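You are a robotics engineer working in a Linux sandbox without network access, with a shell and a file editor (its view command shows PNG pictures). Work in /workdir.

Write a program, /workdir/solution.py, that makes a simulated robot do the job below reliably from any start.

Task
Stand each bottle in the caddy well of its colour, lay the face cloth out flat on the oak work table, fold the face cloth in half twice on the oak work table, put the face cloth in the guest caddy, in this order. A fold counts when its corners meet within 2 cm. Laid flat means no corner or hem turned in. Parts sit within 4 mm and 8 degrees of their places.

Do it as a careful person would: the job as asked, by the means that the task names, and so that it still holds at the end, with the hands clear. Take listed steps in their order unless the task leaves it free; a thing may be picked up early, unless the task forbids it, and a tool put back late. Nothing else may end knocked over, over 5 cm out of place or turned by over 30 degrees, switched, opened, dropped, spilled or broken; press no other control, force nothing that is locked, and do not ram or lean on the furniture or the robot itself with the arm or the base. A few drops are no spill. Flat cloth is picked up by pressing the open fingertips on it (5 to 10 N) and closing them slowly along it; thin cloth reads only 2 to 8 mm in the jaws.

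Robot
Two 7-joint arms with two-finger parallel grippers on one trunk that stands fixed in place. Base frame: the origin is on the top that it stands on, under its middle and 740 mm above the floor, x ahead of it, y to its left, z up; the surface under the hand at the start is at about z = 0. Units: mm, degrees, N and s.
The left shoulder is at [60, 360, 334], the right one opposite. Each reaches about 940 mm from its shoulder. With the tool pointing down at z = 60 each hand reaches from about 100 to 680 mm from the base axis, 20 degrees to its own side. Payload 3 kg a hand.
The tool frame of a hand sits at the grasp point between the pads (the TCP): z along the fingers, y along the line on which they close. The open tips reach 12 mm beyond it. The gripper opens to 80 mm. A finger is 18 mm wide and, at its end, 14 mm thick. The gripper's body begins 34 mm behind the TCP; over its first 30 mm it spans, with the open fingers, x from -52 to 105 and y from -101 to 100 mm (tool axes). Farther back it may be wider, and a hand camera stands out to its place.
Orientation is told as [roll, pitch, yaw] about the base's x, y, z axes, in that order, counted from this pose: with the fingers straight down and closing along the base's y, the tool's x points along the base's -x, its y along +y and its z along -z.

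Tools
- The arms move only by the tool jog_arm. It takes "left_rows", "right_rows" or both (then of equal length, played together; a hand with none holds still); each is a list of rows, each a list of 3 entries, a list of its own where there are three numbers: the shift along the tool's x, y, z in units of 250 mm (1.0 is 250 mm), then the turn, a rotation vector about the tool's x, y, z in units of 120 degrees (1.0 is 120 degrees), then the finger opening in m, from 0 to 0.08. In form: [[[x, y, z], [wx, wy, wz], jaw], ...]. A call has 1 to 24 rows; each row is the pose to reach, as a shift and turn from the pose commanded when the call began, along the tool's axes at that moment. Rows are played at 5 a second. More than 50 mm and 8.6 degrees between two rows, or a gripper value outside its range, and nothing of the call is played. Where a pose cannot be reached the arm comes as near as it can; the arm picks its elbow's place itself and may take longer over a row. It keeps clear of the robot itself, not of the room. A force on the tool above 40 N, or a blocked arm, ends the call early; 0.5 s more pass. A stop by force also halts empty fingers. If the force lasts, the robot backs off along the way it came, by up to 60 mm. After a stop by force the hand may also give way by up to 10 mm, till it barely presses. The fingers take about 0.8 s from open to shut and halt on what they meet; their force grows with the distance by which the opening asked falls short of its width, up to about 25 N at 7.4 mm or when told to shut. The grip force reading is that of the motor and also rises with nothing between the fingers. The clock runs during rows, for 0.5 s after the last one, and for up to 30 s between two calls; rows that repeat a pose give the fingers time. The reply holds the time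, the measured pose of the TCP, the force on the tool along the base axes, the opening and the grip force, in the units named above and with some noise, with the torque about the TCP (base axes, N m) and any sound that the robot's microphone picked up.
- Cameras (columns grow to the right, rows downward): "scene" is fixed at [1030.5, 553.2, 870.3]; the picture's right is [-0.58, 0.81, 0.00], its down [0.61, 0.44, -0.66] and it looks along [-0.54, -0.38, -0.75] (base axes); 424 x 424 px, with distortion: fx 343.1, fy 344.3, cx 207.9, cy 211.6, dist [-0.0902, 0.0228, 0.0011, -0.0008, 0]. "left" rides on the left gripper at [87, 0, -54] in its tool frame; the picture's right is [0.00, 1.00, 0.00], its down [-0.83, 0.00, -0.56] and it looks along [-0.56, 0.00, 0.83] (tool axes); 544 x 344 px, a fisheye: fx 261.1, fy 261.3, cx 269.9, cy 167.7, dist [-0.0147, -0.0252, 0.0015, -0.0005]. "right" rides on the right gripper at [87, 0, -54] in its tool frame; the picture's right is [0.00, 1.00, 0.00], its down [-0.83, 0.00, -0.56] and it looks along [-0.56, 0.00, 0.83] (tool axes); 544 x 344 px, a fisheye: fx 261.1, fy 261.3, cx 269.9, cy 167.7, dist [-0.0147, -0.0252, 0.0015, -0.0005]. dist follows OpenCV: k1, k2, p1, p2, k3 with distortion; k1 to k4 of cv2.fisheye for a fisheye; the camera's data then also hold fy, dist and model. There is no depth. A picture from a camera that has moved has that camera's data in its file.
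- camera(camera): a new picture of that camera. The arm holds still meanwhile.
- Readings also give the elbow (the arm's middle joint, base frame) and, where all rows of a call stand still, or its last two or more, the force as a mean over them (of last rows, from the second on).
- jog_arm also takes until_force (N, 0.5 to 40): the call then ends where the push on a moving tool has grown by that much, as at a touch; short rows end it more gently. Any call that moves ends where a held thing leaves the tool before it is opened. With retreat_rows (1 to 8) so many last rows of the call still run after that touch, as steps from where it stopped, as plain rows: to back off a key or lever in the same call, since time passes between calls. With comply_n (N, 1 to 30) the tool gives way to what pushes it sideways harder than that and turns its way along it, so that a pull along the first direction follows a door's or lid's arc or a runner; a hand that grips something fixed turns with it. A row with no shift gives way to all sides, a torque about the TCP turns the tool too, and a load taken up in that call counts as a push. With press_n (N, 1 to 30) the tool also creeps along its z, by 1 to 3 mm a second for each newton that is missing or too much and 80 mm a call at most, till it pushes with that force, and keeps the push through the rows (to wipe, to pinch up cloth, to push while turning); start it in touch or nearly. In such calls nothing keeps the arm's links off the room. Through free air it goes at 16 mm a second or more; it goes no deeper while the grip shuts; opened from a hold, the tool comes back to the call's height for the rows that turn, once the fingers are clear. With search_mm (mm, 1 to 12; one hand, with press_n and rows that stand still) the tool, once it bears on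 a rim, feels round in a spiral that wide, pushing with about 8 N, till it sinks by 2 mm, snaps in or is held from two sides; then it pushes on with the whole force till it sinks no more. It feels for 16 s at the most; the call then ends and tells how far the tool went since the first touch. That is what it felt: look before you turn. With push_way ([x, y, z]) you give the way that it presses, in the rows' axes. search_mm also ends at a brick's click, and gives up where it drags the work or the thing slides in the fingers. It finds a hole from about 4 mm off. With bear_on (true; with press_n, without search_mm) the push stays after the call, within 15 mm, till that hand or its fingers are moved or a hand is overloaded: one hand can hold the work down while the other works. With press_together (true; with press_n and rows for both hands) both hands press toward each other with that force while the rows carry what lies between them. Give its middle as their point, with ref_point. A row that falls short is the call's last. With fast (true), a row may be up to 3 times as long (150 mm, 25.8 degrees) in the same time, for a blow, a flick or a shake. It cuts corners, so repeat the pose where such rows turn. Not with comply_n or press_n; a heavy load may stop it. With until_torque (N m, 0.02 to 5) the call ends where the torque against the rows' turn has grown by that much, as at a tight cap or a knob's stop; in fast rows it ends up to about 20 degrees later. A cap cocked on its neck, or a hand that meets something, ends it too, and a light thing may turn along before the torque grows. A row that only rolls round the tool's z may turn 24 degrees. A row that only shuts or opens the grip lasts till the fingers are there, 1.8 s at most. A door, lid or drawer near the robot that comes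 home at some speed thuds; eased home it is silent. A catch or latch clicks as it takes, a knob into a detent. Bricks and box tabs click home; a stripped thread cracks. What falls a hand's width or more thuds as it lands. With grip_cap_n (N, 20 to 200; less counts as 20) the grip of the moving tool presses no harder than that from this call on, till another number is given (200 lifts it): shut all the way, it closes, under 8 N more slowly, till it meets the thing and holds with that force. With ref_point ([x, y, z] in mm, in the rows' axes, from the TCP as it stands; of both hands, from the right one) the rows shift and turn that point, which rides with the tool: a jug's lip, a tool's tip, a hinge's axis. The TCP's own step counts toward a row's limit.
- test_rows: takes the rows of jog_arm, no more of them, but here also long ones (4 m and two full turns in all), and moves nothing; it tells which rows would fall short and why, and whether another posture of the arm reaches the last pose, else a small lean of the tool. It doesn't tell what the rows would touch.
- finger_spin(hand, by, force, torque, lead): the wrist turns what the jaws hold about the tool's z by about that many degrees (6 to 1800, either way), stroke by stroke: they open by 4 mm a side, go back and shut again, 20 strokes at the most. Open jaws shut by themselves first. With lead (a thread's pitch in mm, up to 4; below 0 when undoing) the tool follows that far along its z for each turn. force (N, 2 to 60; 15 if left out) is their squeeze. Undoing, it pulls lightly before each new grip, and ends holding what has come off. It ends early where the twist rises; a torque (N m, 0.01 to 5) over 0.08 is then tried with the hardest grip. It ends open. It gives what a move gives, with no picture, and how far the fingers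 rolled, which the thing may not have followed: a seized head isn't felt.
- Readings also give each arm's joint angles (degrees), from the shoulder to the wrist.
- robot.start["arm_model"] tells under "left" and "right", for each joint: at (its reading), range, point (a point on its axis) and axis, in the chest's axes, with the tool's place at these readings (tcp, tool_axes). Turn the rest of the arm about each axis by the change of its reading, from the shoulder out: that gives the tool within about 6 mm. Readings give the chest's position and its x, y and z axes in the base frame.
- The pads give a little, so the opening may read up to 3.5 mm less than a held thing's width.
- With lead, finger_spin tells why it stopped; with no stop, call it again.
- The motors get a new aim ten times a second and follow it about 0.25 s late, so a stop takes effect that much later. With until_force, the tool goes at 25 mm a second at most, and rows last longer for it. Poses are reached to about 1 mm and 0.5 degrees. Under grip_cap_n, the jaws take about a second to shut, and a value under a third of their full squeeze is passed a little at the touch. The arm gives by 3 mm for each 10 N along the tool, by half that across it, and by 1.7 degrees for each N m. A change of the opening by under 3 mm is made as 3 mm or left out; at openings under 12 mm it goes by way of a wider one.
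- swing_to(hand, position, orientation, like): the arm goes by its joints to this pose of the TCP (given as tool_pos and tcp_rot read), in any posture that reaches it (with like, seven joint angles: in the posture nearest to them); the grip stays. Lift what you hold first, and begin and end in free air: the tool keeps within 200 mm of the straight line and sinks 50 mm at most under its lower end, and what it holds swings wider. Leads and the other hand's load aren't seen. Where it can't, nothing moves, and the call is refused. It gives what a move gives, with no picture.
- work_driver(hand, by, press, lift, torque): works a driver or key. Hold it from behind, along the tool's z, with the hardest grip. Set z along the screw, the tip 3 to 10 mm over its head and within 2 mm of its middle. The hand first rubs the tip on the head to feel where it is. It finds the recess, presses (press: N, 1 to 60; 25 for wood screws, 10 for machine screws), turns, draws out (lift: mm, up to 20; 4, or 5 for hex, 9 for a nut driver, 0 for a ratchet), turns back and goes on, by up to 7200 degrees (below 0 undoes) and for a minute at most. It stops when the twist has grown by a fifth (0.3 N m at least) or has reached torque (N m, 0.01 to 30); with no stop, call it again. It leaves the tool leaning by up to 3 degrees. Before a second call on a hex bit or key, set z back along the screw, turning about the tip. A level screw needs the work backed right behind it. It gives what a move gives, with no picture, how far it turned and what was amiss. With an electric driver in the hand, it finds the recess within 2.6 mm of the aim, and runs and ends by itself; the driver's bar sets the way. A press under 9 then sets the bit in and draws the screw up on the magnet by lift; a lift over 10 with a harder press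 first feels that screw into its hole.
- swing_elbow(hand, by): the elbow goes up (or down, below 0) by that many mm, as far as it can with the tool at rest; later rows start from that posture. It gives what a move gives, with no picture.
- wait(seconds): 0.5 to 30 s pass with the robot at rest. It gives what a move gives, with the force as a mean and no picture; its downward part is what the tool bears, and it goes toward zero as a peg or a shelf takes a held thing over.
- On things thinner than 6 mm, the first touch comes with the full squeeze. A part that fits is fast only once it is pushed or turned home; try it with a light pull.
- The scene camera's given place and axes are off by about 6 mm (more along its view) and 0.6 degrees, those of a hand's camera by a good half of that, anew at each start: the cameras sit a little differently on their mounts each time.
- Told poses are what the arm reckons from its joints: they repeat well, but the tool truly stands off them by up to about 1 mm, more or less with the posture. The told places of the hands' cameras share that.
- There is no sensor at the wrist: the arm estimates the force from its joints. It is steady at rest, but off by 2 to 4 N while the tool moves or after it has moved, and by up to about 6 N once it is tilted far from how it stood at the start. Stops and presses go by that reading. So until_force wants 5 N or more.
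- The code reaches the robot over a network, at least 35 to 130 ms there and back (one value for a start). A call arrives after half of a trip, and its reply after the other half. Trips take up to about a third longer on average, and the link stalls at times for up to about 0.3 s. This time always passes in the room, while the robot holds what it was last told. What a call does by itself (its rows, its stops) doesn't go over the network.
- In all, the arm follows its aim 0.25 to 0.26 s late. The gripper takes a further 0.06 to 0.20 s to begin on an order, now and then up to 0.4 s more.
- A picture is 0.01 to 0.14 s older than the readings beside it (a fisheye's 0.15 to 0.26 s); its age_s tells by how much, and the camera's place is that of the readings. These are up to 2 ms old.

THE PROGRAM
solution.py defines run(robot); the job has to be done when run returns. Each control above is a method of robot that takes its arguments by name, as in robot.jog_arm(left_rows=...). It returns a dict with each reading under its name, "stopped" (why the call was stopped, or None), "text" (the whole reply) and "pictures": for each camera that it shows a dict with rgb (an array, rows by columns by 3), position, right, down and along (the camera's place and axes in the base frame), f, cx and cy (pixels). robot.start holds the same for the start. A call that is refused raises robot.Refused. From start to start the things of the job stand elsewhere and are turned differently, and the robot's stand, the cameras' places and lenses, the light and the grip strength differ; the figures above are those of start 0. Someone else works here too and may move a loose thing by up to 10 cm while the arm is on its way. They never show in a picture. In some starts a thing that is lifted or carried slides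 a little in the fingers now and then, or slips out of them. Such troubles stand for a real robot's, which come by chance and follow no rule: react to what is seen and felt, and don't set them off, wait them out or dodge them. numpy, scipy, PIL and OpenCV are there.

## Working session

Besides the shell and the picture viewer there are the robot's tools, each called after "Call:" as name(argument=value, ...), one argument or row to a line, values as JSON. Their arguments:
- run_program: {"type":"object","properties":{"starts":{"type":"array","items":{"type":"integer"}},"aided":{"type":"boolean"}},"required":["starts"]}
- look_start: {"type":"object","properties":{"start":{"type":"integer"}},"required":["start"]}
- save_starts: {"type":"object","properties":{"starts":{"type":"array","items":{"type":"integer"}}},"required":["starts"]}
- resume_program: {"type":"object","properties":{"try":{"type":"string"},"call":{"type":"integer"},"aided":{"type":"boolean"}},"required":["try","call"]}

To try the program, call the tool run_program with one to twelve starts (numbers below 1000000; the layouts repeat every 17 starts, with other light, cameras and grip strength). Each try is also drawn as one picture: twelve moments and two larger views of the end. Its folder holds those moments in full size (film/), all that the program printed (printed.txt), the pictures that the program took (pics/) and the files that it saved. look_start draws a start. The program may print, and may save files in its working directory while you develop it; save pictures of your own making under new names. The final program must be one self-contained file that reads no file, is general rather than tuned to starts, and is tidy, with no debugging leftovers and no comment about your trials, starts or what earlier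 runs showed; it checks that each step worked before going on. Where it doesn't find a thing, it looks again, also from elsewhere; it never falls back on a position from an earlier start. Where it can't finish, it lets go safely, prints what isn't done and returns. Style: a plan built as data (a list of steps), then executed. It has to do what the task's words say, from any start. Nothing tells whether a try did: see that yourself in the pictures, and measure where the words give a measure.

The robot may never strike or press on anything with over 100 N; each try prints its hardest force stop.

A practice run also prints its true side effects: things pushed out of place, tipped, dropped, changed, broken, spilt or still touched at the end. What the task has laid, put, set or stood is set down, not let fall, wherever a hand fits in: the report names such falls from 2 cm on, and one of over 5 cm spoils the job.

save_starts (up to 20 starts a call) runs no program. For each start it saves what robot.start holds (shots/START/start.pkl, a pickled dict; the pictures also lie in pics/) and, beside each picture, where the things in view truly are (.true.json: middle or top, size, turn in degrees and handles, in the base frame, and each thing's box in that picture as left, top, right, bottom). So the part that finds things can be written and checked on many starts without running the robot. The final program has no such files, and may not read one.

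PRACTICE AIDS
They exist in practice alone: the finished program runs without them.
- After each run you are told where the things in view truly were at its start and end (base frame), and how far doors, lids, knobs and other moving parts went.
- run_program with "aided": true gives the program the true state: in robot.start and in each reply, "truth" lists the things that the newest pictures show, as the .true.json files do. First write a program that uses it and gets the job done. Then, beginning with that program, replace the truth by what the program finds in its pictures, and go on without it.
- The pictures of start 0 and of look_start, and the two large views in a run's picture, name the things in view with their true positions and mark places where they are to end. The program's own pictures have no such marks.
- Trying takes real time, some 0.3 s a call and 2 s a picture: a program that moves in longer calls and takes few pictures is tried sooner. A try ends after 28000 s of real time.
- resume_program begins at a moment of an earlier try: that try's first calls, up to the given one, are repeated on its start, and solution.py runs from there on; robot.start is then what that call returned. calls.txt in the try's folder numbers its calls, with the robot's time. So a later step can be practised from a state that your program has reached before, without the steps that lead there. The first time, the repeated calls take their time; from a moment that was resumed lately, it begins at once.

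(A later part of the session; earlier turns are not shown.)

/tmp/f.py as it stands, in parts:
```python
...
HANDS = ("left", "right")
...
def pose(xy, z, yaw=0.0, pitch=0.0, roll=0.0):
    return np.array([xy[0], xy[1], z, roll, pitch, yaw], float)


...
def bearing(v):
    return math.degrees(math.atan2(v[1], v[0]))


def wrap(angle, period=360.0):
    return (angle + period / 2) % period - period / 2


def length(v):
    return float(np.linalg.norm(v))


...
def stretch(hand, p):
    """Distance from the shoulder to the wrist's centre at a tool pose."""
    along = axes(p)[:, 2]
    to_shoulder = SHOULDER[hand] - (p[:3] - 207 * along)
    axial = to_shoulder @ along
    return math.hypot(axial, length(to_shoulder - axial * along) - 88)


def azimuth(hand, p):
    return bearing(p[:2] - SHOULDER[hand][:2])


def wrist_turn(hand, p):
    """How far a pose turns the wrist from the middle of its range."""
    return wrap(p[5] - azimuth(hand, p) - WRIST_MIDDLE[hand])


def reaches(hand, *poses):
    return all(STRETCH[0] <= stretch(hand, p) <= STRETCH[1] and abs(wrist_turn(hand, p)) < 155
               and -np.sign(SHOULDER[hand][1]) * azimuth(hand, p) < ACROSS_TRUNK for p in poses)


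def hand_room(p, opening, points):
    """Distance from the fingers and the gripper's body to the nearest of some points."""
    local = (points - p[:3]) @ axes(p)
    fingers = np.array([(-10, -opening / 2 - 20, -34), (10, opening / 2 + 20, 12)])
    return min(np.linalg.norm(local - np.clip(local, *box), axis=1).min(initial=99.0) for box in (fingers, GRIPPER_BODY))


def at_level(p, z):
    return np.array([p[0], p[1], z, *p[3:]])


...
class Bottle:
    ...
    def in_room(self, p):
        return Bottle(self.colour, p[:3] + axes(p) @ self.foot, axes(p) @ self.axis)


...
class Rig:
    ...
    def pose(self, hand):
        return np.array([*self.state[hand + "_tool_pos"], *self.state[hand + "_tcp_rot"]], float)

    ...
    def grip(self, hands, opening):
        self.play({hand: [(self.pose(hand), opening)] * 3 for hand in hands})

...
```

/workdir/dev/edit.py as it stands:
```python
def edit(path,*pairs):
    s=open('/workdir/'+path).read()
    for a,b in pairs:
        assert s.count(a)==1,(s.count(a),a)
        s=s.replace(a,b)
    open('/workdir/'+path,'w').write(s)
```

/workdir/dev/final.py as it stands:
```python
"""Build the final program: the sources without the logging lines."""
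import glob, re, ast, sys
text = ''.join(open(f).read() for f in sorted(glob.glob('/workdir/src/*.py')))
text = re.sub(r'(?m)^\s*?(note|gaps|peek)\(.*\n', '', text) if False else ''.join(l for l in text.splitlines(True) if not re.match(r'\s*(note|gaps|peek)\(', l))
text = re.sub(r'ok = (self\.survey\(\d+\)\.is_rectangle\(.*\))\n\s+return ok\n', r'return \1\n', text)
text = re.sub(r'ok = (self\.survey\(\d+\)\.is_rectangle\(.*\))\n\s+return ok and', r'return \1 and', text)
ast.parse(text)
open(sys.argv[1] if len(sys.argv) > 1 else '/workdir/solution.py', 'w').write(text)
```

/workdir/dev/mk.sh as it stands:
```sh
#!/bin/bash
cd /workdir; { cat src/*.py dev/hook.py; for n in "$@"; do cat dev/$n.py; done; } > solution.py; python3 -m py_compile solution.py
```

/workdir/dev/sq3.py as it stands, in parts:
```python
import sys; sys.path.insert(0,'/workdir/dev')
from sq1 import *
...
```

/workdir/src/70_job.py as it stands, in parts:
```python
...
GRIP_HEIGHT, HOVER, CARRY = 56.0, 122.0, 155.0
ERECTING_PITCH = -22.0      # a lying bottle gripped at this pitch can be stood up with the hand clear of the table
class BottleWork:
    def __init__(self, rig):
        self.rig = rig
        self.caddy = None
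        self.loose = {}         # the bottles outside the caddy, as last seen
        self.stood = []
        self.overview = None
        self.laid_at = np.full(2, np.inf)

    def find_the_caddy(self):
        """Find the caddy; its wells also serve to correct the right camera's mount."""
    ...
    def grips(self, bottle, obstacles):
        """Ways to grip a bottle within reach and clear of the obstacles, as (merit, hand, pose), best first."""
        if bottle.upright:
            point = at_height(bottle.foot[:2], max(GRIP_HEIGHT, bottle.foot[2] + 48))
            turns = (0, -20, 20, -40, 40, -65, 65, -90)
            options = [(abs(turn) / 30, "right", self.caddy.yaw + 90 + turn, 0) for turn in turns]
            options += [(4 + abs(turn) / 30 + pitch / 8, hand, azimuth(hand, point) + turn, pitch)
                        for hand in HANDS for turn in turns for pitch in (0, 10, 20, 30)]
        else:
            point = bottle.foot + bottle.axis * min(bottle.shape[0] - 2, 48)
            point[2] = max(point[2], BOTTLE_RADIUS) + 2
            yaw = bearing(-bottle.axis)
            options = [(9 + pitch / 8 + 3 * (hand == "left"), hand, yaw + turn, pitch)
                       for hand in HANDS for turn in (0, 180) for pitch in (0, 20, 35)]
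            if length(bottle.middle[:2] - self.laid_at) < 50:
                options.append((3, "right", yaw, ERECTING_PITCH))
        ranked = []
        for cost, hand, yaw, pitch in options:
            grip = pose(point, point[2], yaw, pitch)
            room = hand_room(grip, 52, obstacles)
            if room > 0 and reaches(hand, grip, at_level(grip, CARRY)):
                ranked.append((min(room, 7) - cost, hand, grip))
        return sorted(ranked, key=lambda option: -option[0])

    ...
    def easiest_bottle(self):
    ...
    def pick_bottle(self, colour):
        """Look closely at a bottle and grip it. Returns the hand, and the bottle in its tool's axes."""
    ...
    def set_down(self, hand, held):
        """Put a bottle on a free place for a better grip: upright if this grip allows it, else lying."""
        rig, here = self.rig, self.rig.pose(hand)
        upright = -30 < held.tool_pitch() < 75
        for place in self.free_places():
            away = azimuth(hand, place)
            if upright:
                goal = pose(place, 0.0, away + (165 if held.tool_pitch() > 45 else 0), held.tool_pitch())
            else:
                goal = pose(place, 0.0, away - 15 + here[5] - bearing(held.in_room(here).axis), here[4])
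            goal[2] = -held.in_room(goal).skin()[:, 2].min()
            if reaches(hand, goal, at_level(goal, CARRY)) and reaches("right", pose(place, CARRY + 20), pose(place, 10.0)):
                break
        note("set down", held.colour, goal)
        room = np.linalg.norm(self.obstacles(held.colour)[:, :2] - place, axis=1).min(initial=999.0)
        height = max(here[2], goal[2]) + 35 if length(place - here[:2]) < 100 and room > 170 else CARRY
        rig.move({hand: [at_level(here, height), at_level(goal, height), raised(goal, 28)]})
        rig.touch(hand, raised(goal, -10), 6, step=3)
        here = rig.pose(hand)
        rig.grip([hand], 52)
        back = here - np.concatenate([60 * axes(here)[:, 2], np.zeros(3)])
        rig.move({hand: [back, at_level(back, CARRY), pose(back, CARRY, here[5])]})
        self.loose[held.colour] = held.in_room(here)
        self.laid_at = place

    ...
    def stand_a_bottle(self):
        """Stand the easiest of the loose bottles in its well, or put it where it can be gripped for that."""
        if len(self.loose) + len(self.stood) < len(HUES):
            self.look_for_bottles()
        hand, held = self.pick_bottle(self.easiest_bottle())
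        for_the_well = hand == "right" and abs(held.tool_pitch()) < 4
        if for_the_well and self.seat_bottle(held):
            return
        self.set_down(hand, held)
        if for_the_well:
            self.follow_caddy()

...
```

```bash
cd /workdir; cp -r src src_bak_053; cat > /tmp/e1.py <<'EOF'
import sys; sys.path.insert(0,'/workdir/dev')
from edit import edit
edit('src/70_job.py',
('''        self.laid_at = np.full(2, np.inf)
''','''        self.laid_at = np.full(2, np.inf)
        self.failed = []        # the hands and poses of the grips that came to nothing since the last good one
'''),
('''            room = hand_room(grip, 52, obstacles)
''','''            room = hand_room(grip, 52, obstacles)
            cost += sum(2 + 3 * (length(wrap(p[3:] - grip[3:])) < 15)
                        for other, p in self.failed if other == hand and length(p[:2] - grip[:2]) < 40)
'''),
('''            if reaches(hand, goal, at_level(goal, CARRY)) and reaches("right", pose(place, CARRY + 20), pose(place, 10.0)):
                break
''','''            regrip = pose(place, 10.0) if upright else pose(place, 10.0, bearing(-held.in_room(goal).axis), ERECTING_PITCH)
            if reaches(hand, goal, at_level(goal, CARRY)) and reaches("right", regrip, at_level(regrip, CARRY + 20)):
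                break
'''),
('''        hand, held = self.pick_bottle(self.easiest_bottle())
''','''        try:
            hand, held = self.pick_bottle(self.easiest_bottle())
        except Setback:
            self.failed += [(hand, self.rig.pose(hand)) for hand in HANDS]
            raise
        self.failed.clear()
'''))
EOF
python3 /tmp/e1.py; python3 dev/final.py /tmp/f.py; cd /tmp; python3 - <<'EOF'
import sys; sys.path.insert(0,'/tmp')
from f import *
for hand in HANDS:
  for place in [(558,48),(534,234),(540,150),(600,0),(640,-50),(510,-132),(560,100),(620,60),(500,200),(450,150),(600,-150)]:
    place=np.array(place,float)
    yaw=azimuth(hand,place)-15+180
    g=pose(place,10,yaw,ERECTING_PITCH)
    print(hand,place,[round(stretch('right',p)) for p in (g,at_level(g,CARRY),at_level(g,CARRY+20))], round(wrist_turn('right',g)), reaches('right',g,at_level(g,CARRY+20)))
print([round(stretch('right',pose((393,342),z,yaw,p))) for z,yaw,p in ((122,15,0),(122,-160,20),(155,-160,20),(122,110,10),(122,150,15))])
EOF
```

```text
left [558.  48.] [579, 566, 567] 49 True
left [534. 234.] [699, 688, 689] 54 True
left [540. 150.] [636, 623, 624] 50 True
left [600.   0.] [589, 576, 578] 53 True
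left [640. -50.] [602, 591, 592] 57 True
left [ 510. -132.] [442, 424, 425] 46 True
left [560. 100.] [615, 603, 604] 50 True
left [620.  60.] [642, 630, 631] 55 True
left [500. 200.] [645, 633, 634] 48 True
left [450. 150.] [566, 551, 552] 39 True
left [ 600. -150.] [525, 511, 513] 55 True
right [558.  48.] [645, 639, 640] 120 True
right [534. 234.] [760, 754, 756] 120 False
right [540. 150.] [701, 695, 697] 120 False
right [600.   0.] [650, 644, 646] 120 True
right [640. -50.] [659, 652, 654] 120 True
right [ 510. -132.] [508, 500, 502] 120 True
right [560. 100.] [680, 674, 676] 120 True
right [620.  60.] [700, 695, 696] 120 False
right [500. 200.] [712, 707, 708] 120 False
right [450. 150.] [643, 637, 639] 120 True
right [ 600. -150.] [581, 574, 576] 120 True
[689, 644, 643, 715, 695]
```

```bash
cd /workdir; dev/mk.sh q3
```

```text
(no output)
```

Call:
run_program(
  starts=[321,322,328,329,330,331],
  aided=true,
)

```text
start 321: the program ran to its end; ended at 1268 s after 597 calls; force stops 0; side effects: gc bath foam on the floor; picture: runs/054_start321/film.png
truly, at the start (base frame, mm): after sun bottle middle [313.0, 275.0, 44.0], turned -102.0 degrees; bath foam bottle middle [393.0, 155.0, 44.0], turned -93.0 degrees; hand wash bottle middle [354.0, 347.0, 39.0], turned 39.0 degrees; bath salts bottle middle [313.0, 155.0, 37.0], turned -75.0 degrees; shampoo bottle middle [353.0, 215.0, 44.0], turned -66.0 degrees; face cloth middle [345.0, -77.0, 12.0], its own corners [[398.0, 38.0, 3.0], [313.0, 91.0, 3.0], [257.0, -191.0, 10.0], [376.0, -245.0, 3.0]], 42% lying open; oak work table top [303.0, -100.0, 0.0], turned -90.0 degrees; guest caddy top [291.0, -425.0, 5.0], turned -90.0 degrees; toiletries tray middle [353.0,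 215.0, 6.0], turned -90.0 degrees; yellow t-shirt middle [591.0, -471.0, 32.0], its own corners (two of the hem, then the upper outer ends) [[512.0, -475.0, 1.0], [584.0, -467.0, 1.0], [640.0, -569.0, 1.0], [536.0, -394.0, 1.0]], the middle of its top edge [675.0, -493.0, 5.0], 20% lying open; guest caddy middle [328.0, -425.0, 14.0], turned -90.0 degrees
truly, at the end (base frame, mm): after sun bottle middle [446.0, -337.0, 44.0], turned -99.0 degrees; hand wash bottle middle [446.0, -425.0, 44.0], turned 43.0 degrees; bath salts bottle middle [446.0, -469.0, 37.0], turned -75.0 degrees; shampoo bottle middle [446.0, -513.0, 44.0], turned -66.0 degrees; face cloth middle [345.0, -76.0, 12.0], its own corners [[399.0, 38.0, 3.0], [313.0, 91.0, 3.0], [258.0, -192.0, 10.0], [376.0, -244.0, 3.0]], 42% lying open; oak work table top [303.0, -100.0, 0.0], turned -90.0 degrees; guest caddy top [291.0, -425.0, 5.0], turned -90.0 degrees; guest caddy middle [328.0, -425.0, 14.0], turned -90.0 degrees; yellow t-shirt middle [591.0, -471.0, 32.0], its own corners (two of the hem, then the upper outer ends) [[512.0, -475.0, 1.0], [584.0, -467.0, 1.0], [640.0, -569.0, 1.0], [536.0, -394.0, 1.0]], the middle of its top edge [675.0, -493.0, 5.0], 20% lying open
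stand bottle 2 of 5 in its well: it slipped out of the fingers
stand bottle 2 of 5 in its well: the blue bottle is not where it was seen
stand bottle 2 of 5 in its well: the blue bottle is not where it was seen
stand bottle 2 of 5 in its well: the blue bottle is out of reach
stand bottle 3 of 5 in its well: it slipped out of the fingers
stand bottle 5 of 5 in its well: no bottle is within reach
stand bottle 5 of 5 in its well: the blue bottle is not where it was seen
stand bottle 5 of 5 in its well: the blue bottle is not where it was seen
stand bottle 5 of 5 in its well: the blue bottle is out of reach
stand bottle 5 of 5 in its well: no bottle is within reach
stand bottle 5 of 5 in its well: the blue bottle is not where it was seen
stand bottle 5 of 5 in its well: the blue bottle is not where it was seen
stand bottle 5 of 5 in its well: the blue bottle is not where it was seen
stand bottle 5 of 5 in its well: the blue bottle is out of reach
stand bottle 5 of 5 in its well: no bottle is within reach
stand bottle 5 of 5 in its well: the blue bottle is not where it was seen
stand bottle 5 of 5 in its well: the blue bottle is not where it was seen
stand bottle 5 of 5 in its well: the blue bottle is not where it was seen
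stand bottle 5 of 5 in its well: the blue bottle is not where it was seen
stand bottle 5 of 5 in its well: the blue bottle is not where it was seen
stand bottle 5 of 5 in its well: the blue bottle is out of reach
stand bottle 5 of 5 in its well: no bottle is within reach
stand bottle 5 of 5 in its well: the blue bottle is not where it was seen
stand bottle 5 of 5 in its well: the blue bottle is not where it was seen
stand bottle 5 of 5 in its well: the blue bottle is not where it was seen
stand bottle 5 of 5 in its well: the blue bottle is not where it was seen
stand bottle 5 of 5 in its well: the blue bottle is not where it was seen
stand bottle 5 of 5 in its well: the blue bottle is not where it was seen
stand bottle 5 of 5 in its well: the blue bottle is not where it was seen
Stopped: no success with: stand bottle 5 of 5 in its well. Not done: stand bottle 5 of 5 in its well; look over the wells.

start 322: the program ran to its end; ended at 394 s after 201 calls; force stops 0; side effects: none; picture: runs/054_start322/film.png
truly, at the start (base frame, mm): after sun bottle middle [306.0, 375.0, 44.0], turned -101.0 degrees; bath foam bottle middle [388.0, 257.0, 44.0], turned -92.0 degrees; hand wash bottle middle [454.0, 372.0, 39.0], turned -108.0 degrees; bath salts bottle middle [308.0, 255.0, 37.0], turned -74.0 degrees; shampoo bottle middle [347.0, 316.0, 44.0], turned -65.0 degrees; face cloth middle [375.0, -4.0, 12.0], its own corners [[428.0, 111.0, 3.0], [343.0, 164.0, 3.0], [288.0, -119.0, 10.0], [407.0, -172.0, 3.0]], 42% lying open; oak work table top [303.0, 0.0, 0.0], turned -90.0 degrees; guest caddy top [290.0, -325.0, 5.0], turned -90.0 degrees; toiletries tray middle [347.0, 316.0, 6.0], turned -89.0 degrees
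truly, at the end (base frame, mm): after sun bottle middle [445.0, -236.0, 44.0], turned -136.0 degrees; bath foam bottle middle [445.0, -279.0, 44.0], turned -92.0 degrees; hand wash bottle middle [445.0, -323.0, 44.0], turned -142.0 degrees; bath salts bottle middle [447.0, -367.0, 37.0], turned -21.0 degrees; shampoo bottle middle [446.0, -412.0, 44.0], turned -64.0 degrees; face cloth middle [375.0, -5.0, 12.0], its own corners [[428.0, 112.0, 3.0], [345.0, 160.0, 4.0], [289.0, -121.0, 11.0], [406.0, -170.0, 3.0]], 43% lying open; oak work table top [303.0, 0.0, 0.0], turned -90.0 degrees; guest caddy top [290.0, -325.0, 5.0], turned -90.0 degrees; guest caddy middle [328.0, -325.0, 14.0], turned -90.0 degrees; yellow t-shirt middle [591.0, -371.0, 32.0], its own corners (two of the hem, then the upper outer ends) [[512.0, -376.0, 1.0], [584.0, -367.0, 1.0], [640.0, -469.0, 1.0], [536.0, -294.0, 1.0]], the middle of its top edge [675.0, -393.0, 5.0], 20% lying open; toiletries tray middle [347.0, 316.0, 6.0], turned -89.0 degrees
stand bottle 1 of 5 in its well: it slipped out of the fingers
stand bottle 3 of 5 in its well: it slipped out of the fingers
The job is done.

start 328: the program ran to its end; ended at 353 s after 171 calls; force stops 0; side effects: none; picture: runs/054_start328/film.png
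truly, at the start (base frame, mm): after sun bottle middle [370.0, 324.0, 44.0], turned -102.0 degrees; bath foam bottle middle [451.0, 205.0, 44.0], turned -93.0 degrees; hand wash bottle middle [440.0, 419.0, 39.0], turned 127.0 degrees; bath salts bottle middle [371.0, 204.0, 37.0], turned -75.0 degrees; shampoo bottle middle [411.0, 265.0, 44.0], turned -66.0 degrees; face cloth middle [344.0, -18.0, 12.0], its own corners [[411.0, 89.0, 3.0], [333.0, 152.0, 3.0], [242.0, -121.0, 10.0], [354.0, -189.0, 3.0]], 43% lying open; oak work table top [353.0, -50.0, 0.0], turned -90.0 degrees; guest caddy top [341.0, -375.0, 5.0], turned -90.0 degrees; toiletries tray middle [411.0, 265.0, 6.0], turned -90.0 degrees; guest caddy middle [378.0, -375.0, 14.0], turned -90.0 degrees
truly, at the end (base frame, mm): after sun bottle middle [496.0, -287.0, 44.0], turned -39.0 degrees; bath foam bottle middle [496.0, -332.0, 44.0], turned -92.0 degrees; hand wash bottle middle [496.0, -374.0, 44.0], turned 86.0 degrees; bath salts bottle middle [496.0, -419.0, 37.0], turned 33.0 degrees; shampoo bottle middle [496.0, -464.0, 44.0], turned -66.0 degrees; face cloth middle [344.0, -18.0, 12.0], its own corners [[411.0, 89.0, 3.0], [333.0, 152.0, 3.0], [242.0, -121.0, 10.0], [354.0, -189.0, 3.0]], 43% lying open; oak work table top [353.0, -50.0, 0.0], turned -90.0 degrees; guest caddy top [341.0, -375.0, 5.0], turned -90.0 degrees; guest caddy middle [378.0, -375.0, 14.0], turned -90.0 degrees; yellow t-shirt middle [641.0, -421.0, 32.0], its own corners (two of the hem, then the upper outer ends) [[562.0, -425.0, 1.0], [634.0, -417.0, 1.0], [690.0, -519.0, 1.0], [586.0, -344.0, 1.0]], the middle of its top edge [725.0, -443.0, 5.0], 20% lying open
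stand bottle 1 of 5 in its well: it slipped out of the fingers
stand bottle 3 of 5 in its well: it slipped out of the fingers
The job is done.

start 329: the program ran to its end; ended at 435 s after 218 calls; force stops 0; side effects: none; picture: runs/054_start329/film.png
truly, at the start (base frame, mm): after sun bottle middle [363.0, 325.0, 44.0], turned -102.0 degrees; bath foam bottle middle [443.0, 205.0, 44.0], turned -93.0 degrees; hand wash bottle middle [492.0, 422.0, 39.0], turned -167.0 degrees; bath salts bottle middle [363.0, 205.0, 37.0], turned -75.0 degrees; shampoo bottle middle [403.0, 265.0, 44.0], turned -66.0 degrees; face cloth middle [376.0, -90.0, 12.0], its own corners [[428.0, 26.0, 3.0], [343.0, 77.0, 3.0], [289.0, -205.0, 10.0], [402.0, -256.0, 6.0]], 42% lying open; oak work table top [353.0, -50.0, 0.0], turned -90.0 degrees; guest caddy top [340.0, -375.0, 5.0], turned -90.0 degrees; toiletries tray middle [403.0, 265.0, 6.0], turned -90.0 degrees
truly, at the end (base frame, mm): after sun bottle middle [496.0, -288.0, 44.0], turned -107.0 degrees; bath foam bottle middle [496.0, -331.0, 44.0], turned 15.0 degrees; hand wash bottle middle [497.0, -374.0, 44.0], turned 154.0 degrees; bath salts bottle middle [496.0, -419.0, 37.0], turned -77.0 degrees; shampoo bottle middle [496.0, -463.0, 44.0], turned -66.0 degrees; face cloth middle [382.0, -48.0, 11.0], its own corners [[412.0, 79.0, 4.0], [352.0, 102.0, 3.0], [306.0, -188.0, 10.0], [412.0, -210.0, 4.0]], 48% lying open; oak work table top [353.0, -50.0, 0.0], turned -90.0 degrees; guest caddy top [340.0, -375.0, 5.0], turned -90.0 degrees; guest caddy middle [378.0, -375.0, 14.0], turned -90.0 degrees; yellow t-shirt middle [641.0, -421.0, 32.0], its own corners (two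 of the hem, then the upper outer ends) [[562.0, -426.0, 1.0], [634.0, -417.0, 1.0], [690.0, -519.0, 1.0], [586.0, -344.0, 1.0]], the middle of its top edge [725.0, -443.0, 5.0], 20% lying open
stand bottle 2 of 5 in its well: it slipped out of the fingers
stand bottle 2 of 5 in its well: it slipped out of the fingers
stand bottle 3 of 5 in its well: it slipped out of the fingers
stand bottle 3 of 5 in its well: it slipped out of the fingers
The job is done.

start 330: the program ran to its end; ended at 333 s after 170 calls; force stops 0; side effects: none; picture: runs/054_start330/film.png
truly, at the start (base frame, mm): after sun bottle middle [313.0, 275.0, 44.0], turned -102.0 degrees; bath foam bottle middle [393.0, 155.0, 44.0], turned -93.0 degrees; hand wash bottle middle [385.0, 368.0, 39.0], turned 127.0 degrees; bath salts bottle middle [313.0, 155.0, 37.0], turned -75.0 degrees; shampoo bottle middle [353.0, 215.0, 44.0], turned -66.0 degrees; face cloth middle [338.0, -141.0, 12.0], its own corners [[389.0, -24.0, 3.0], [303.0, 26.0, 3.0], [252.0, -257.0, 10.0], [365.0, -306.0, 6.0]], 42% lying open; oak work table top [303.0, -100.0, 0.0], turned -90.0 degrees; guest caddy top [290.0, -425.0, 5.0], turned -90.0 degrees; toiletries tray middle [353.0, 215.0, 6.0], turned -90.0 degrees; yellow t-shirt middle [591.0, -471.0, 32.0], its own corners (two of the hem, then the upper outer ends) [[512.0, -475.0, 1.0], [584.0, -467.0, 1.0], [640.0, -569.0, 1.0], [536.0, -394.0, 1.0]], the middle of its top edge [675.0, -493.0, 5.0], 20% lying open
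truly, at the end (base frame, mm): after sun bottle middle [447.0, -336.0, 44.0], turned -60.0 degrees; bath foam bottle middle [446.0, -381.0, 44.0], turned -93.0 degrees; hand wash bottle middle [446.0, -424.0, 44.0], turned 93.0 degrees; bath salts bottle middle [447.0, -469.0, 37.0], turned -7.0 degrees; shampoo bottle middle [447.0, -513.0, 44.0], turned -65.0 degrees; face cloth middle [338.0, -141.0, 12.0], its own corners [[389.0, -24.0, 3.0], [303.0, 26.0, 3.0], [252.0, -257.0, 10.0], [365.0, -306.0, 6.0]], 42% lying open; oak work table top [303.0, -100.0, 0.0], turned -90.0 degrees; guest caddy top [291.0, -425.0, 5.0], turned -90.0 degrees; guest caddy middle [328.0, -425.0, 14.0], turned -90.0 degrees; yellow t-shirt middle [591.0, -471.0, 32.0], its own corners (two of the hem, then the upper outer ends) [[512.0, -475.0, 1.0], [584.0, -467.0, 1.0], [640.0, -569.0, 1.0], [536.0, -394.0, 1.0]], the middle of its top edge [675.0, -493.0, 5.0], 20% lying open
stand bottle 1 of 5 in its well: it slipped out of the fingers
stand bottle 3 of 5 in its well: it slipped out of the fingers
The job is done.

start 331: the program ran to its end; ended at 367 s after 193 calls; force stops 0; side effects: none; picture: runs/054_start331/film.png
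truly, at the start (base frame, mm): after sun bottle middle [381.0, 283.0, 44.0], turned -106.0 degrees; bath foam bottle middle [452.0, 158.0, 44.0], turned -97.0 degrees; hand wash bottle middle [438.0, 283.0, 44.0], turned 102.0 degrees; bath salts bottle middle [373.0, 164.0, 37.0], turned -79.0 degrees; shampoo bottle middle [417.0, 221.0, 44.0], turned -70.0 degrees; face cloth middle [378.0, -87.0, 12.0], its own corners [[429.0, 29.0, 3.0], [344.0, 80.0, 4.0], [292.0, -203.0, 10.0], [412.0, -254.0, 3.0]], 43% lying open; oak work table top [353.0, -100.0, 0.0], turned -90.0 degrees; guest caddy top [340.0, -425.0, 5.0], turned -90.0 degrees; toiletries tray middle [417.0, 221.0, 6.0], turned -94.0 degrees; guest caddy middle [378.0, -425.0, 14.0], turned -90.0 degrees; yellow t-shirt middle [641.0, -471.0, 32.0], its own corners (two of the hem, then the upper outer ends) [[562.0, -476.0, 1.0], [634.0, -467.0, 1.0], [690.0, -569.0, 1.0], [586.0, -394.0, 1.0]], the middle of its top edge [725.0, -493.0, 5.0], 20% lying open
truly, at the end (base frame, mm): after sun bottle middle [497.0, -337.0, 44.0], turned -66.0 degrees; bath foam bottle middle [496.0, -380.0, 44.0], turned 65.0 degrees; hand wash bottle middle [496.0, -425.0, 44.0], turned -147.0 degrees; bath salts bottle middle [497.0, -470.0, 37.0], turned -79.0 degrees; shampoo bottle middle [496.0, -513.0, 44.0], turned -70.0 degrees; face cloth middle [378.0, -87.0, 12.0], its own corners [[429.0, 29.0, 3.0], [344.0, 80.0, 4.0], [292.0, -203.0, 10.0], [412.0, -254.0, 3.0]], 43% lying open; oak work table top [353.0, -100.0, 0.0], turned -90.0 degrees; guest caddy top [340.0, -425.0, 5.0], turned -90.0 degrees; guest caddy middle [378.0, -425.0, 14.0], turned -90.0 degrees; yellow t-shirt middle [641.0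, -471.0, 32.0], its own corners (two of the hem, then the upper outer ends) [[562.0, -476.0, 1.0], [634.0, -467.0, 1.0], [690.0, -569.0, 1.0], [586.0, -394.0, 1.0]], the middle of its top edge [725.0, -493.0, 5.0], 20% lying open
stand bottle 2 of 5 in its well: it slipped out of the fingers
stand bottle 3 of 5 in its well: it slipped out of the fingers
stand bottle 5 of 5 in its well: it slipped out of the fingers
The job is done.
```

```bash
cd /workdir; cut -c1-260 runs/054_start321/log.txt | sed -n 12,34p; cat dev/slips.py; grep -h -B3 -A6 "slipped" runs/054_start329/log.txt | cut -c1-230 | head -70
```

```text
[56s w107 c29 p9] stands pink 1.0 [0.33 0.2  0.  ] 1.0 TRUE [446.0, -469.0] 5.0 tilt 0
[61s w115 c31 p10] hover blue right [ 0.    0.   90.13] 0.88 [394.18 156.47  43.71] [0. 0. 1.] TRUE [393.0, 155.0] 5.0 tilt 0
[74s w131 c38 p10] ! jog_arm ['heard: thud'] 
[75s w134 c39 p10] ! jog_arm ['heard: thud'] 
[75s w134 c39 p10] FAULT 
[75s w134 c39 p10] SETBACK stand bottle 2 of 5 in its well it slipped out of the fingers 
[77s w136 c40 p10] AGAIN stand bottle 2 of 5 in its well 
[81s w143 c42 p11] survey blue [(np.float64(0.06), array([ 410., -345.])), (0.0, None), (np.float64(0.31), array([ 385., -370.]))] TRUE [702.0, 88.0] -742.0 tilt 90
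[86s w148 c44 p12] survey blue [(0.0, None), (0.0, None), (0.0, None)] TRUE [702.0, 88.0] -742.0 tilt 90
[93s w158 c47 p13] survey blue [(0.0, None), (0.0, None), (0.0, None)] TRUE [702.0, 88.0] -742.0 tilt 90
[99s w166 c50 p14] survey blue [(np.float64(0.44), array([ 415., -380.])), (np.float64(0.27), array([ 410., -380.])), (np.float64(0.25), array([ 390., -395.]))] TRUE [702.0, 88.0] -742.0 tilt 90
[103s w173 c52 p15] survey blue [(np.float64(0.04), array([ 385., -340.])), (0.0, None), (np.float64(0.27), array([ 390., -400.]))] TRUE [702.0, 88.0] -742.0 tilt 90
[110s w181 c55 p16] survey blue [(0.0, None), (0.0, None), (0.0, None)] TRUE [702.0, 88.0] -742.0 tilt 90
[116s w190 c58 p17] survey blue [(np.float64(0.03), array([ 400., -385.])), (0.0, None), (np.float64(0.22), array([ 395., -370.]))] TRUE [702.0, 88.0] -742.0 tilt 90
[120s w195 c60 p18] hover blue right [ 0.    0.   90.13] 0.0 None None TRUE [702.0, 88.0] -742.0 tilt 90
[120s w195 c60 p18] SETBACK stand bottle 2 of 5 in its well the blue bottle is not where it was seen 
[121s w196 c61 p18] AGAIN stand bottle 2 of 5 in its well 
[125s w203 c63 p19] survey blue [(np.float64(0.05), array([ 410., -345.])), (0.0, None), (np.float64(0.31), array([ 385., -370.]))] TRUE [702.0, 88.0] -742.0 tilt 90
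[130s w212 c65 p20] survey blue [(0.0, None), (0.0, None), (0.0, None)] TRUE [702.0, 88.0] -742.0 tilt 90
[137s w221 c68 p21] survey blue [(0.0, None), (0.0, None), (0.0, None)] TRUE [702.0, 88.0] -742.0 tilt 90
[143s w229 c71 p22] survey blue [(np.float64(0.44), array([ 415., -380.])), (np.float64(0.28), array([ 410., -380.])), (np.float64(0.26), array([ 390., -395.]))] TRUE [702.0, 88.0] -742.0 tilt 90
[146s w234 c73 p23] survey blue [(np.float64(0.06), array([ 420., -400.])), (0.0, None), (np.float64(0.26), array([ 390., -395.]))] TRUE [702.0, 88.0] -742.0 tilt 90
[153s w242 c76 p24] survey blue [(0.0, None), (0.0, None), (0.0, None)] TRUE [702.0, 88.0] -742.0 tilt 90
import glob,re
nums=lambda s:[float(x) for x in re.findall(r'-?\d+\.?\d*(?:e-?\d+)?',s)]
for f in sorted(glob.glob('/workdir/runs/0[2-5]*/log.txt')):
    L=[l.split('] ',1)[-1].strip() for l in open(f)]
    for i,l in enumerate(L):
        if l.startswith('SETBACK stand') and 'slipped' in l:
            prev=[p for p in L[:i] if p.startswith(('hover','set down','held','well'))][-1]
            c=[w for w in prev.split() if w in('blue','green','pink','purple','orange')][0]
            row=[p for p in L[:i] if 'left the tool' in p][-1].split('row ')[1].split()[0]
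            nxt=[p for p in L[i:] if c in p and 'TRUE' in p]
            print(f[14:-8],c,prev.split()[0],'row',row,prev.split('TRUE')[-1][:16],'->',nxt[0].split('TRUE')[1] if nxt else None)
[58s w108 c29 p10] hover blue right [ 0.    0.   90.06] 0.91 [443.46 204.35  43.51] [0. 0. 1.] TRUE [443.0, 205.0] 5.0 tilt 0
[71s w122 c36 p10] ! jog_arm ['heard: thud'] 
[74s w125 c37 p10] FAULT 
[74s w125 c37 p10] SETBACK stand bottle 2 of 5 in its well it slipped out of the fingers 
[75s w127 c38 p10] AGAIN stand bottle 2 of 5 in its well 
[79s w132 c40 p11] survey blue [(np.float64(0.66), array([425.,  90.])), (np.float64(0.51), array([415.,  70.])), (np.float64(0.63), array([420.,  85.]))] TRUE [422.0, 88.0] -4.0 tilt 90
[84s w143 c42 p12] hover blue right [ 0.    0.   90.06] 0.99 [421.86  86.8   14.18] [-0.42 -0.91  0.03] TRUE [422.0, 88.0] -4.0 tilt 90
[92s w152 c46 p12] set down blue [558.    48.    16.55   0.    -0.2  204.32] TRUE [423.0, 88.0] -4.0 tilt 90
[94s w156 c47 p12] ! jog_arm ['stopped in row 5 (right hand): the held thing left the tool; the commanded pose is now the measured one'] 
[94s w156 c47 p12] SETBACK stand bottle 2 of 5 in its well it slipped out of the fingers 
[96s w158 c48 p12] AGAIN stand bottle 2 of 5 in its well 
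[100s w165 c50 p13] survey blue [(np.float64(0.79), array([375.,  15.])), (np.float64(0.73), array([375.,  10.])), (np.float64(0.72), array([380.,  30.]))] TRUE [382.0, 32.0] -1.0 tilt 83
[104s w173 c52 p14] hover blue right [ 0.    0.   90.06] 0.97 [381.68  31.55  19.74] [-0.36 -0.92  0.12] TRUE [382.0, 32.0] -1.0 tilt 83
[115s w206 c58 p14] set down blue [558.    48.    21.46   0.    -0.1  204.34] TRUE [385.0, 40.0] -5.0 tilt 68
[128s w229 c63 p14] AGAIN stand bottle 2 of 5 in its well 
[133s w238 c65 p15] hover purple right [ 0.    0.   90.06] 0.85 [403.3  264.11  43.72] [0. 0. 1.] TRUE [403.0, 265.0] 5.0 tilt 0
--
[157s w276 c79 p17] stands purple 1.0 [ 0.12 -0.8   0.  ] 1.0 TRUE [496.0, -463.0] 5.0 tilt 0
[163s w284 c81 p18] hover orange right [ 0.    0.   90.06] 0.99 [363.5  324.54  43.65] [0. 0. 1.] TRUE [363.0, 325.0] 5.0 tilt 0
[173s w298 c87 p18] ! jog_arm ['stopped in row 4 (right hand): the held thing left the tool; the commanded pose is now the measured one'] 
[173s w298 c87 p18] SETBACK stand bottle 3 of 5 in its well it slipped out of the fingers 
[173s w298 c87 p18] AGAIN stand bottle 3 of 5 in its well 
[177s w305 c89 p19] survey orange [(np.float64(0.25), array([375., 340.])), (np.float64(0.14), array([375., 320.])), (np.float64(0.28), array([400., 340.]))] TRUE [398.0, 334.0] 1.0 tilt 90
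[182s w314 c91 p20] survey orange [(np.float64(0.38), array([375., 340.])), (np.float64(0.23), array([380., 325.])), (np.float64(0.47), array([400., 340.]))] TRUE [398.0, 334.0] 1.0 tilt 90
[188s w322 c93 p21] hover blue right [   0.    -22.   -155.51] 1.0 [543.59  31.23  15.87] [0.91 0.41 0.03] TRUE [542.0, 32.0] -2.0 tilt 90
[197s w332 c99 p21] set down blue [570.    48.    47.48   0.    67.9  203.66] TRUE [543.0, 32.0] -3.0 tilt 90
[210s w349 c103 p21] AGAIN stand bottle 3 of 5 in its well 
--
[218s w363 c107 p23] hover blue right [ 0.    0.   24.28] 0.97 [616.84  70.74  15.86] [-0.92 -0.38  0.05] TRUE [618.0, 72.0] 0.0 tilt 90
[229s w372 c113 p23] set down blue [570.    48.    18.65   0.     0.   203.67] TRUE [618.0, 72.0] -1.0 tilt 90
[232s w378 c114 p23] ! jog_arm ['stopped in row 15 (right hand): the held thing left the tool; the commanded pose is now the measured one'] 
[232s w378 c114 p23] SETBACK stand bottle 3 of 5 in its well it slipped out of the fingers 
[235s w381 c116 p23] AGAIN stand bottle 3 of 5 in its well 
[240s w388 c118 p24] survey blue [(np.float64(0.42), array([580., 110.])), (np.float64(0.31), array([570., 100.])), (np.float64(0.65), array([585.,  85.]))] TRUE [584.0, 85.0] -2.0 tilt 90
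[245s w396 c120 p25] hover blue right [  0. -22. -60.] 0.99 [584.94  83.3   14.79] [ 0.44 -0.9  -0.02] TRUE [584.0, 85.0] -2.0 tilt 90
[252s w405 c123 p26] hover blue right [  0.   -22.   116.01] 1.0 [584.81  82.78  15.84] [ 0.44 -0.9   0.04] TRUE [584.0, 85.0] -2.0 tilt 90
[262s w416 c129 p26] set down blue [570.    48.    47.91   0.    68.   203.66] TRUE [584.0, 85.0] -2.0 tilt 90
[274s w434 c133 p26] AGAIN stand bottle 3 of 5 in its well 
```

```bash
cd /workdir; python3 dev/slips.py 2>&1 | grep -v -E "^05[34]" | cut -c1-150 | tail -50
```

```text
021_start204 purple hover row 4  [403.0, 315.0]  ->  [404.0, 316.0] 5.0 tilt 0
021_start205 green hover row 16  [413.0, 289.0]  ->  [434.0, -150.0] 0.0 tilt 0
021_start206 blue hover row 4  [455.0, 202.0]  ->  [453.0, 203.0] 5.0 tilt 0
021_start206 orange hover row 4  [377.0, 324.0]  ->  [410.0, 336.0] -1.0 tilt 90
021_start207 blue hover row 5  [396.0, 204.0]  ->  [388.0, 203.0] 5.0 tilt 0
037_start302 green hover row 4  [564.0, 51.0] 0 -> None
038_start314 pink hover row 4  [373.0, 164.0]  ->  [370.0, 163.0] 5.0 tilt 0
038_start319 blue hover row 4  [415.0, 187.0]  ->  [416.0, 188.0] 5.0 tilt 0
038_start319 green hover row 4  [357.0, 299.0]  ->  [404.0, 324.0] 0.0 tilt 78
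039_start329 green set row 10  [492.0, 422.0]  ->  [509.0, 319.0] -5.0 tilt 83
040_start339 green hover row 5  [559.0, 48.0] 0 ->  [558.0, 49.0] 0.0 tilt 0
040_start341 blue hover row 14  [408.0, 169.0]  ->  [380.0, -182.0] -6.0 tilt 86
040_start343 orange hover row 5  [311.0, 320.0]  ->  [365.0, 314.0] 4.0 tilt 90
040_start346 blue hover row 4  [443.0, 205.0]  ->  [442.0, 206.0] 5.0 tilt 0
040_start346 blue hover row 4  [442.0, 206.0]  ->  [440.0, 206.0] 5.0 tilt 0
040_start346 blue hover row 12  [440.0, 206.0]  ->  [498.0, 19.0] -1.0 tilt 90
040_start346 orange set row 13  [496.0, -248.0] ->  [511.0, -116.0] -5.0 tilt 90
040_start346 orange set row 5  [511.0, -117.0] ->  [468.0, -155.0] 0.0 tilt 90
040_start346 orange hover row 5  [552.0, -108.0] ->  [596.0, -119.0] -5.0 tilt 90
040_start349 blue hover row 4  [393.0, 155.0]  ->  [392.0, 157.0] 5.0 tilt 0
041_start351 green hover row 7  [563.0, 48.0] 0 ->  [489.0, 21.0] -4.0 tilt 90
041_start351 green set row 20  [489.0, 21.0] - ->  [559.0, 96.0] -4.0 tilt 90
041_start351 orange hover row 4  [562.0, 47.0] 0 ->  [611.0, 59.0] -6.0 tilt 90
041_start352 pink hover row 4  [306.0, 161.0]  ->  [340.0, 157.0] 3.0 tilt 90
041_start360 green hover row 10  [559.0, 50.0] 0 ->  [514.0, -178.0] -4.0 tilt 90
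049_start313 orange hover row 4  [313.0, 275.0]  ->  [352.0, 283.0] 1.0 tilt 90
049_start313 green set row 7  [385.0, 367.0]  ->  [393.0, 266.0] 1.0 tilt 90
049_start316 pink set row 17  [444.0, -464.0] ->  [578.0, 69.0] -4.0 tilt 90
052_start305 blue hover row 4  [388.0, 257.0]  ->  [387.0, 257.0] 5.0 tilt 0
052_start341 blue hover row 16  [408.0, 169.0]  ->  [363.0, -237.0] 0.0 tilt 84
052_start341 blue set row 19  [552.0, 55.0] - ->  [500.0, 30.0] 0.0 tilt 90
052_start341 blue set row 5  [499.0, 31.0] 0 ->  [742.0, 40.0] -745.0 tilt 90
Traceback (most recent call last):
  File "/workdir/dev/slips.py", line 9, in <module>
    row=[p for p in L[:i] if 'left the tool' in p][-1].split('row ')[1].split()[0]
        ~~~~~~~~~~~~~~~~~~~~~~~~~~~~~~~~~~~~~~~~~~^^^^
IndexError: list index out of range
```

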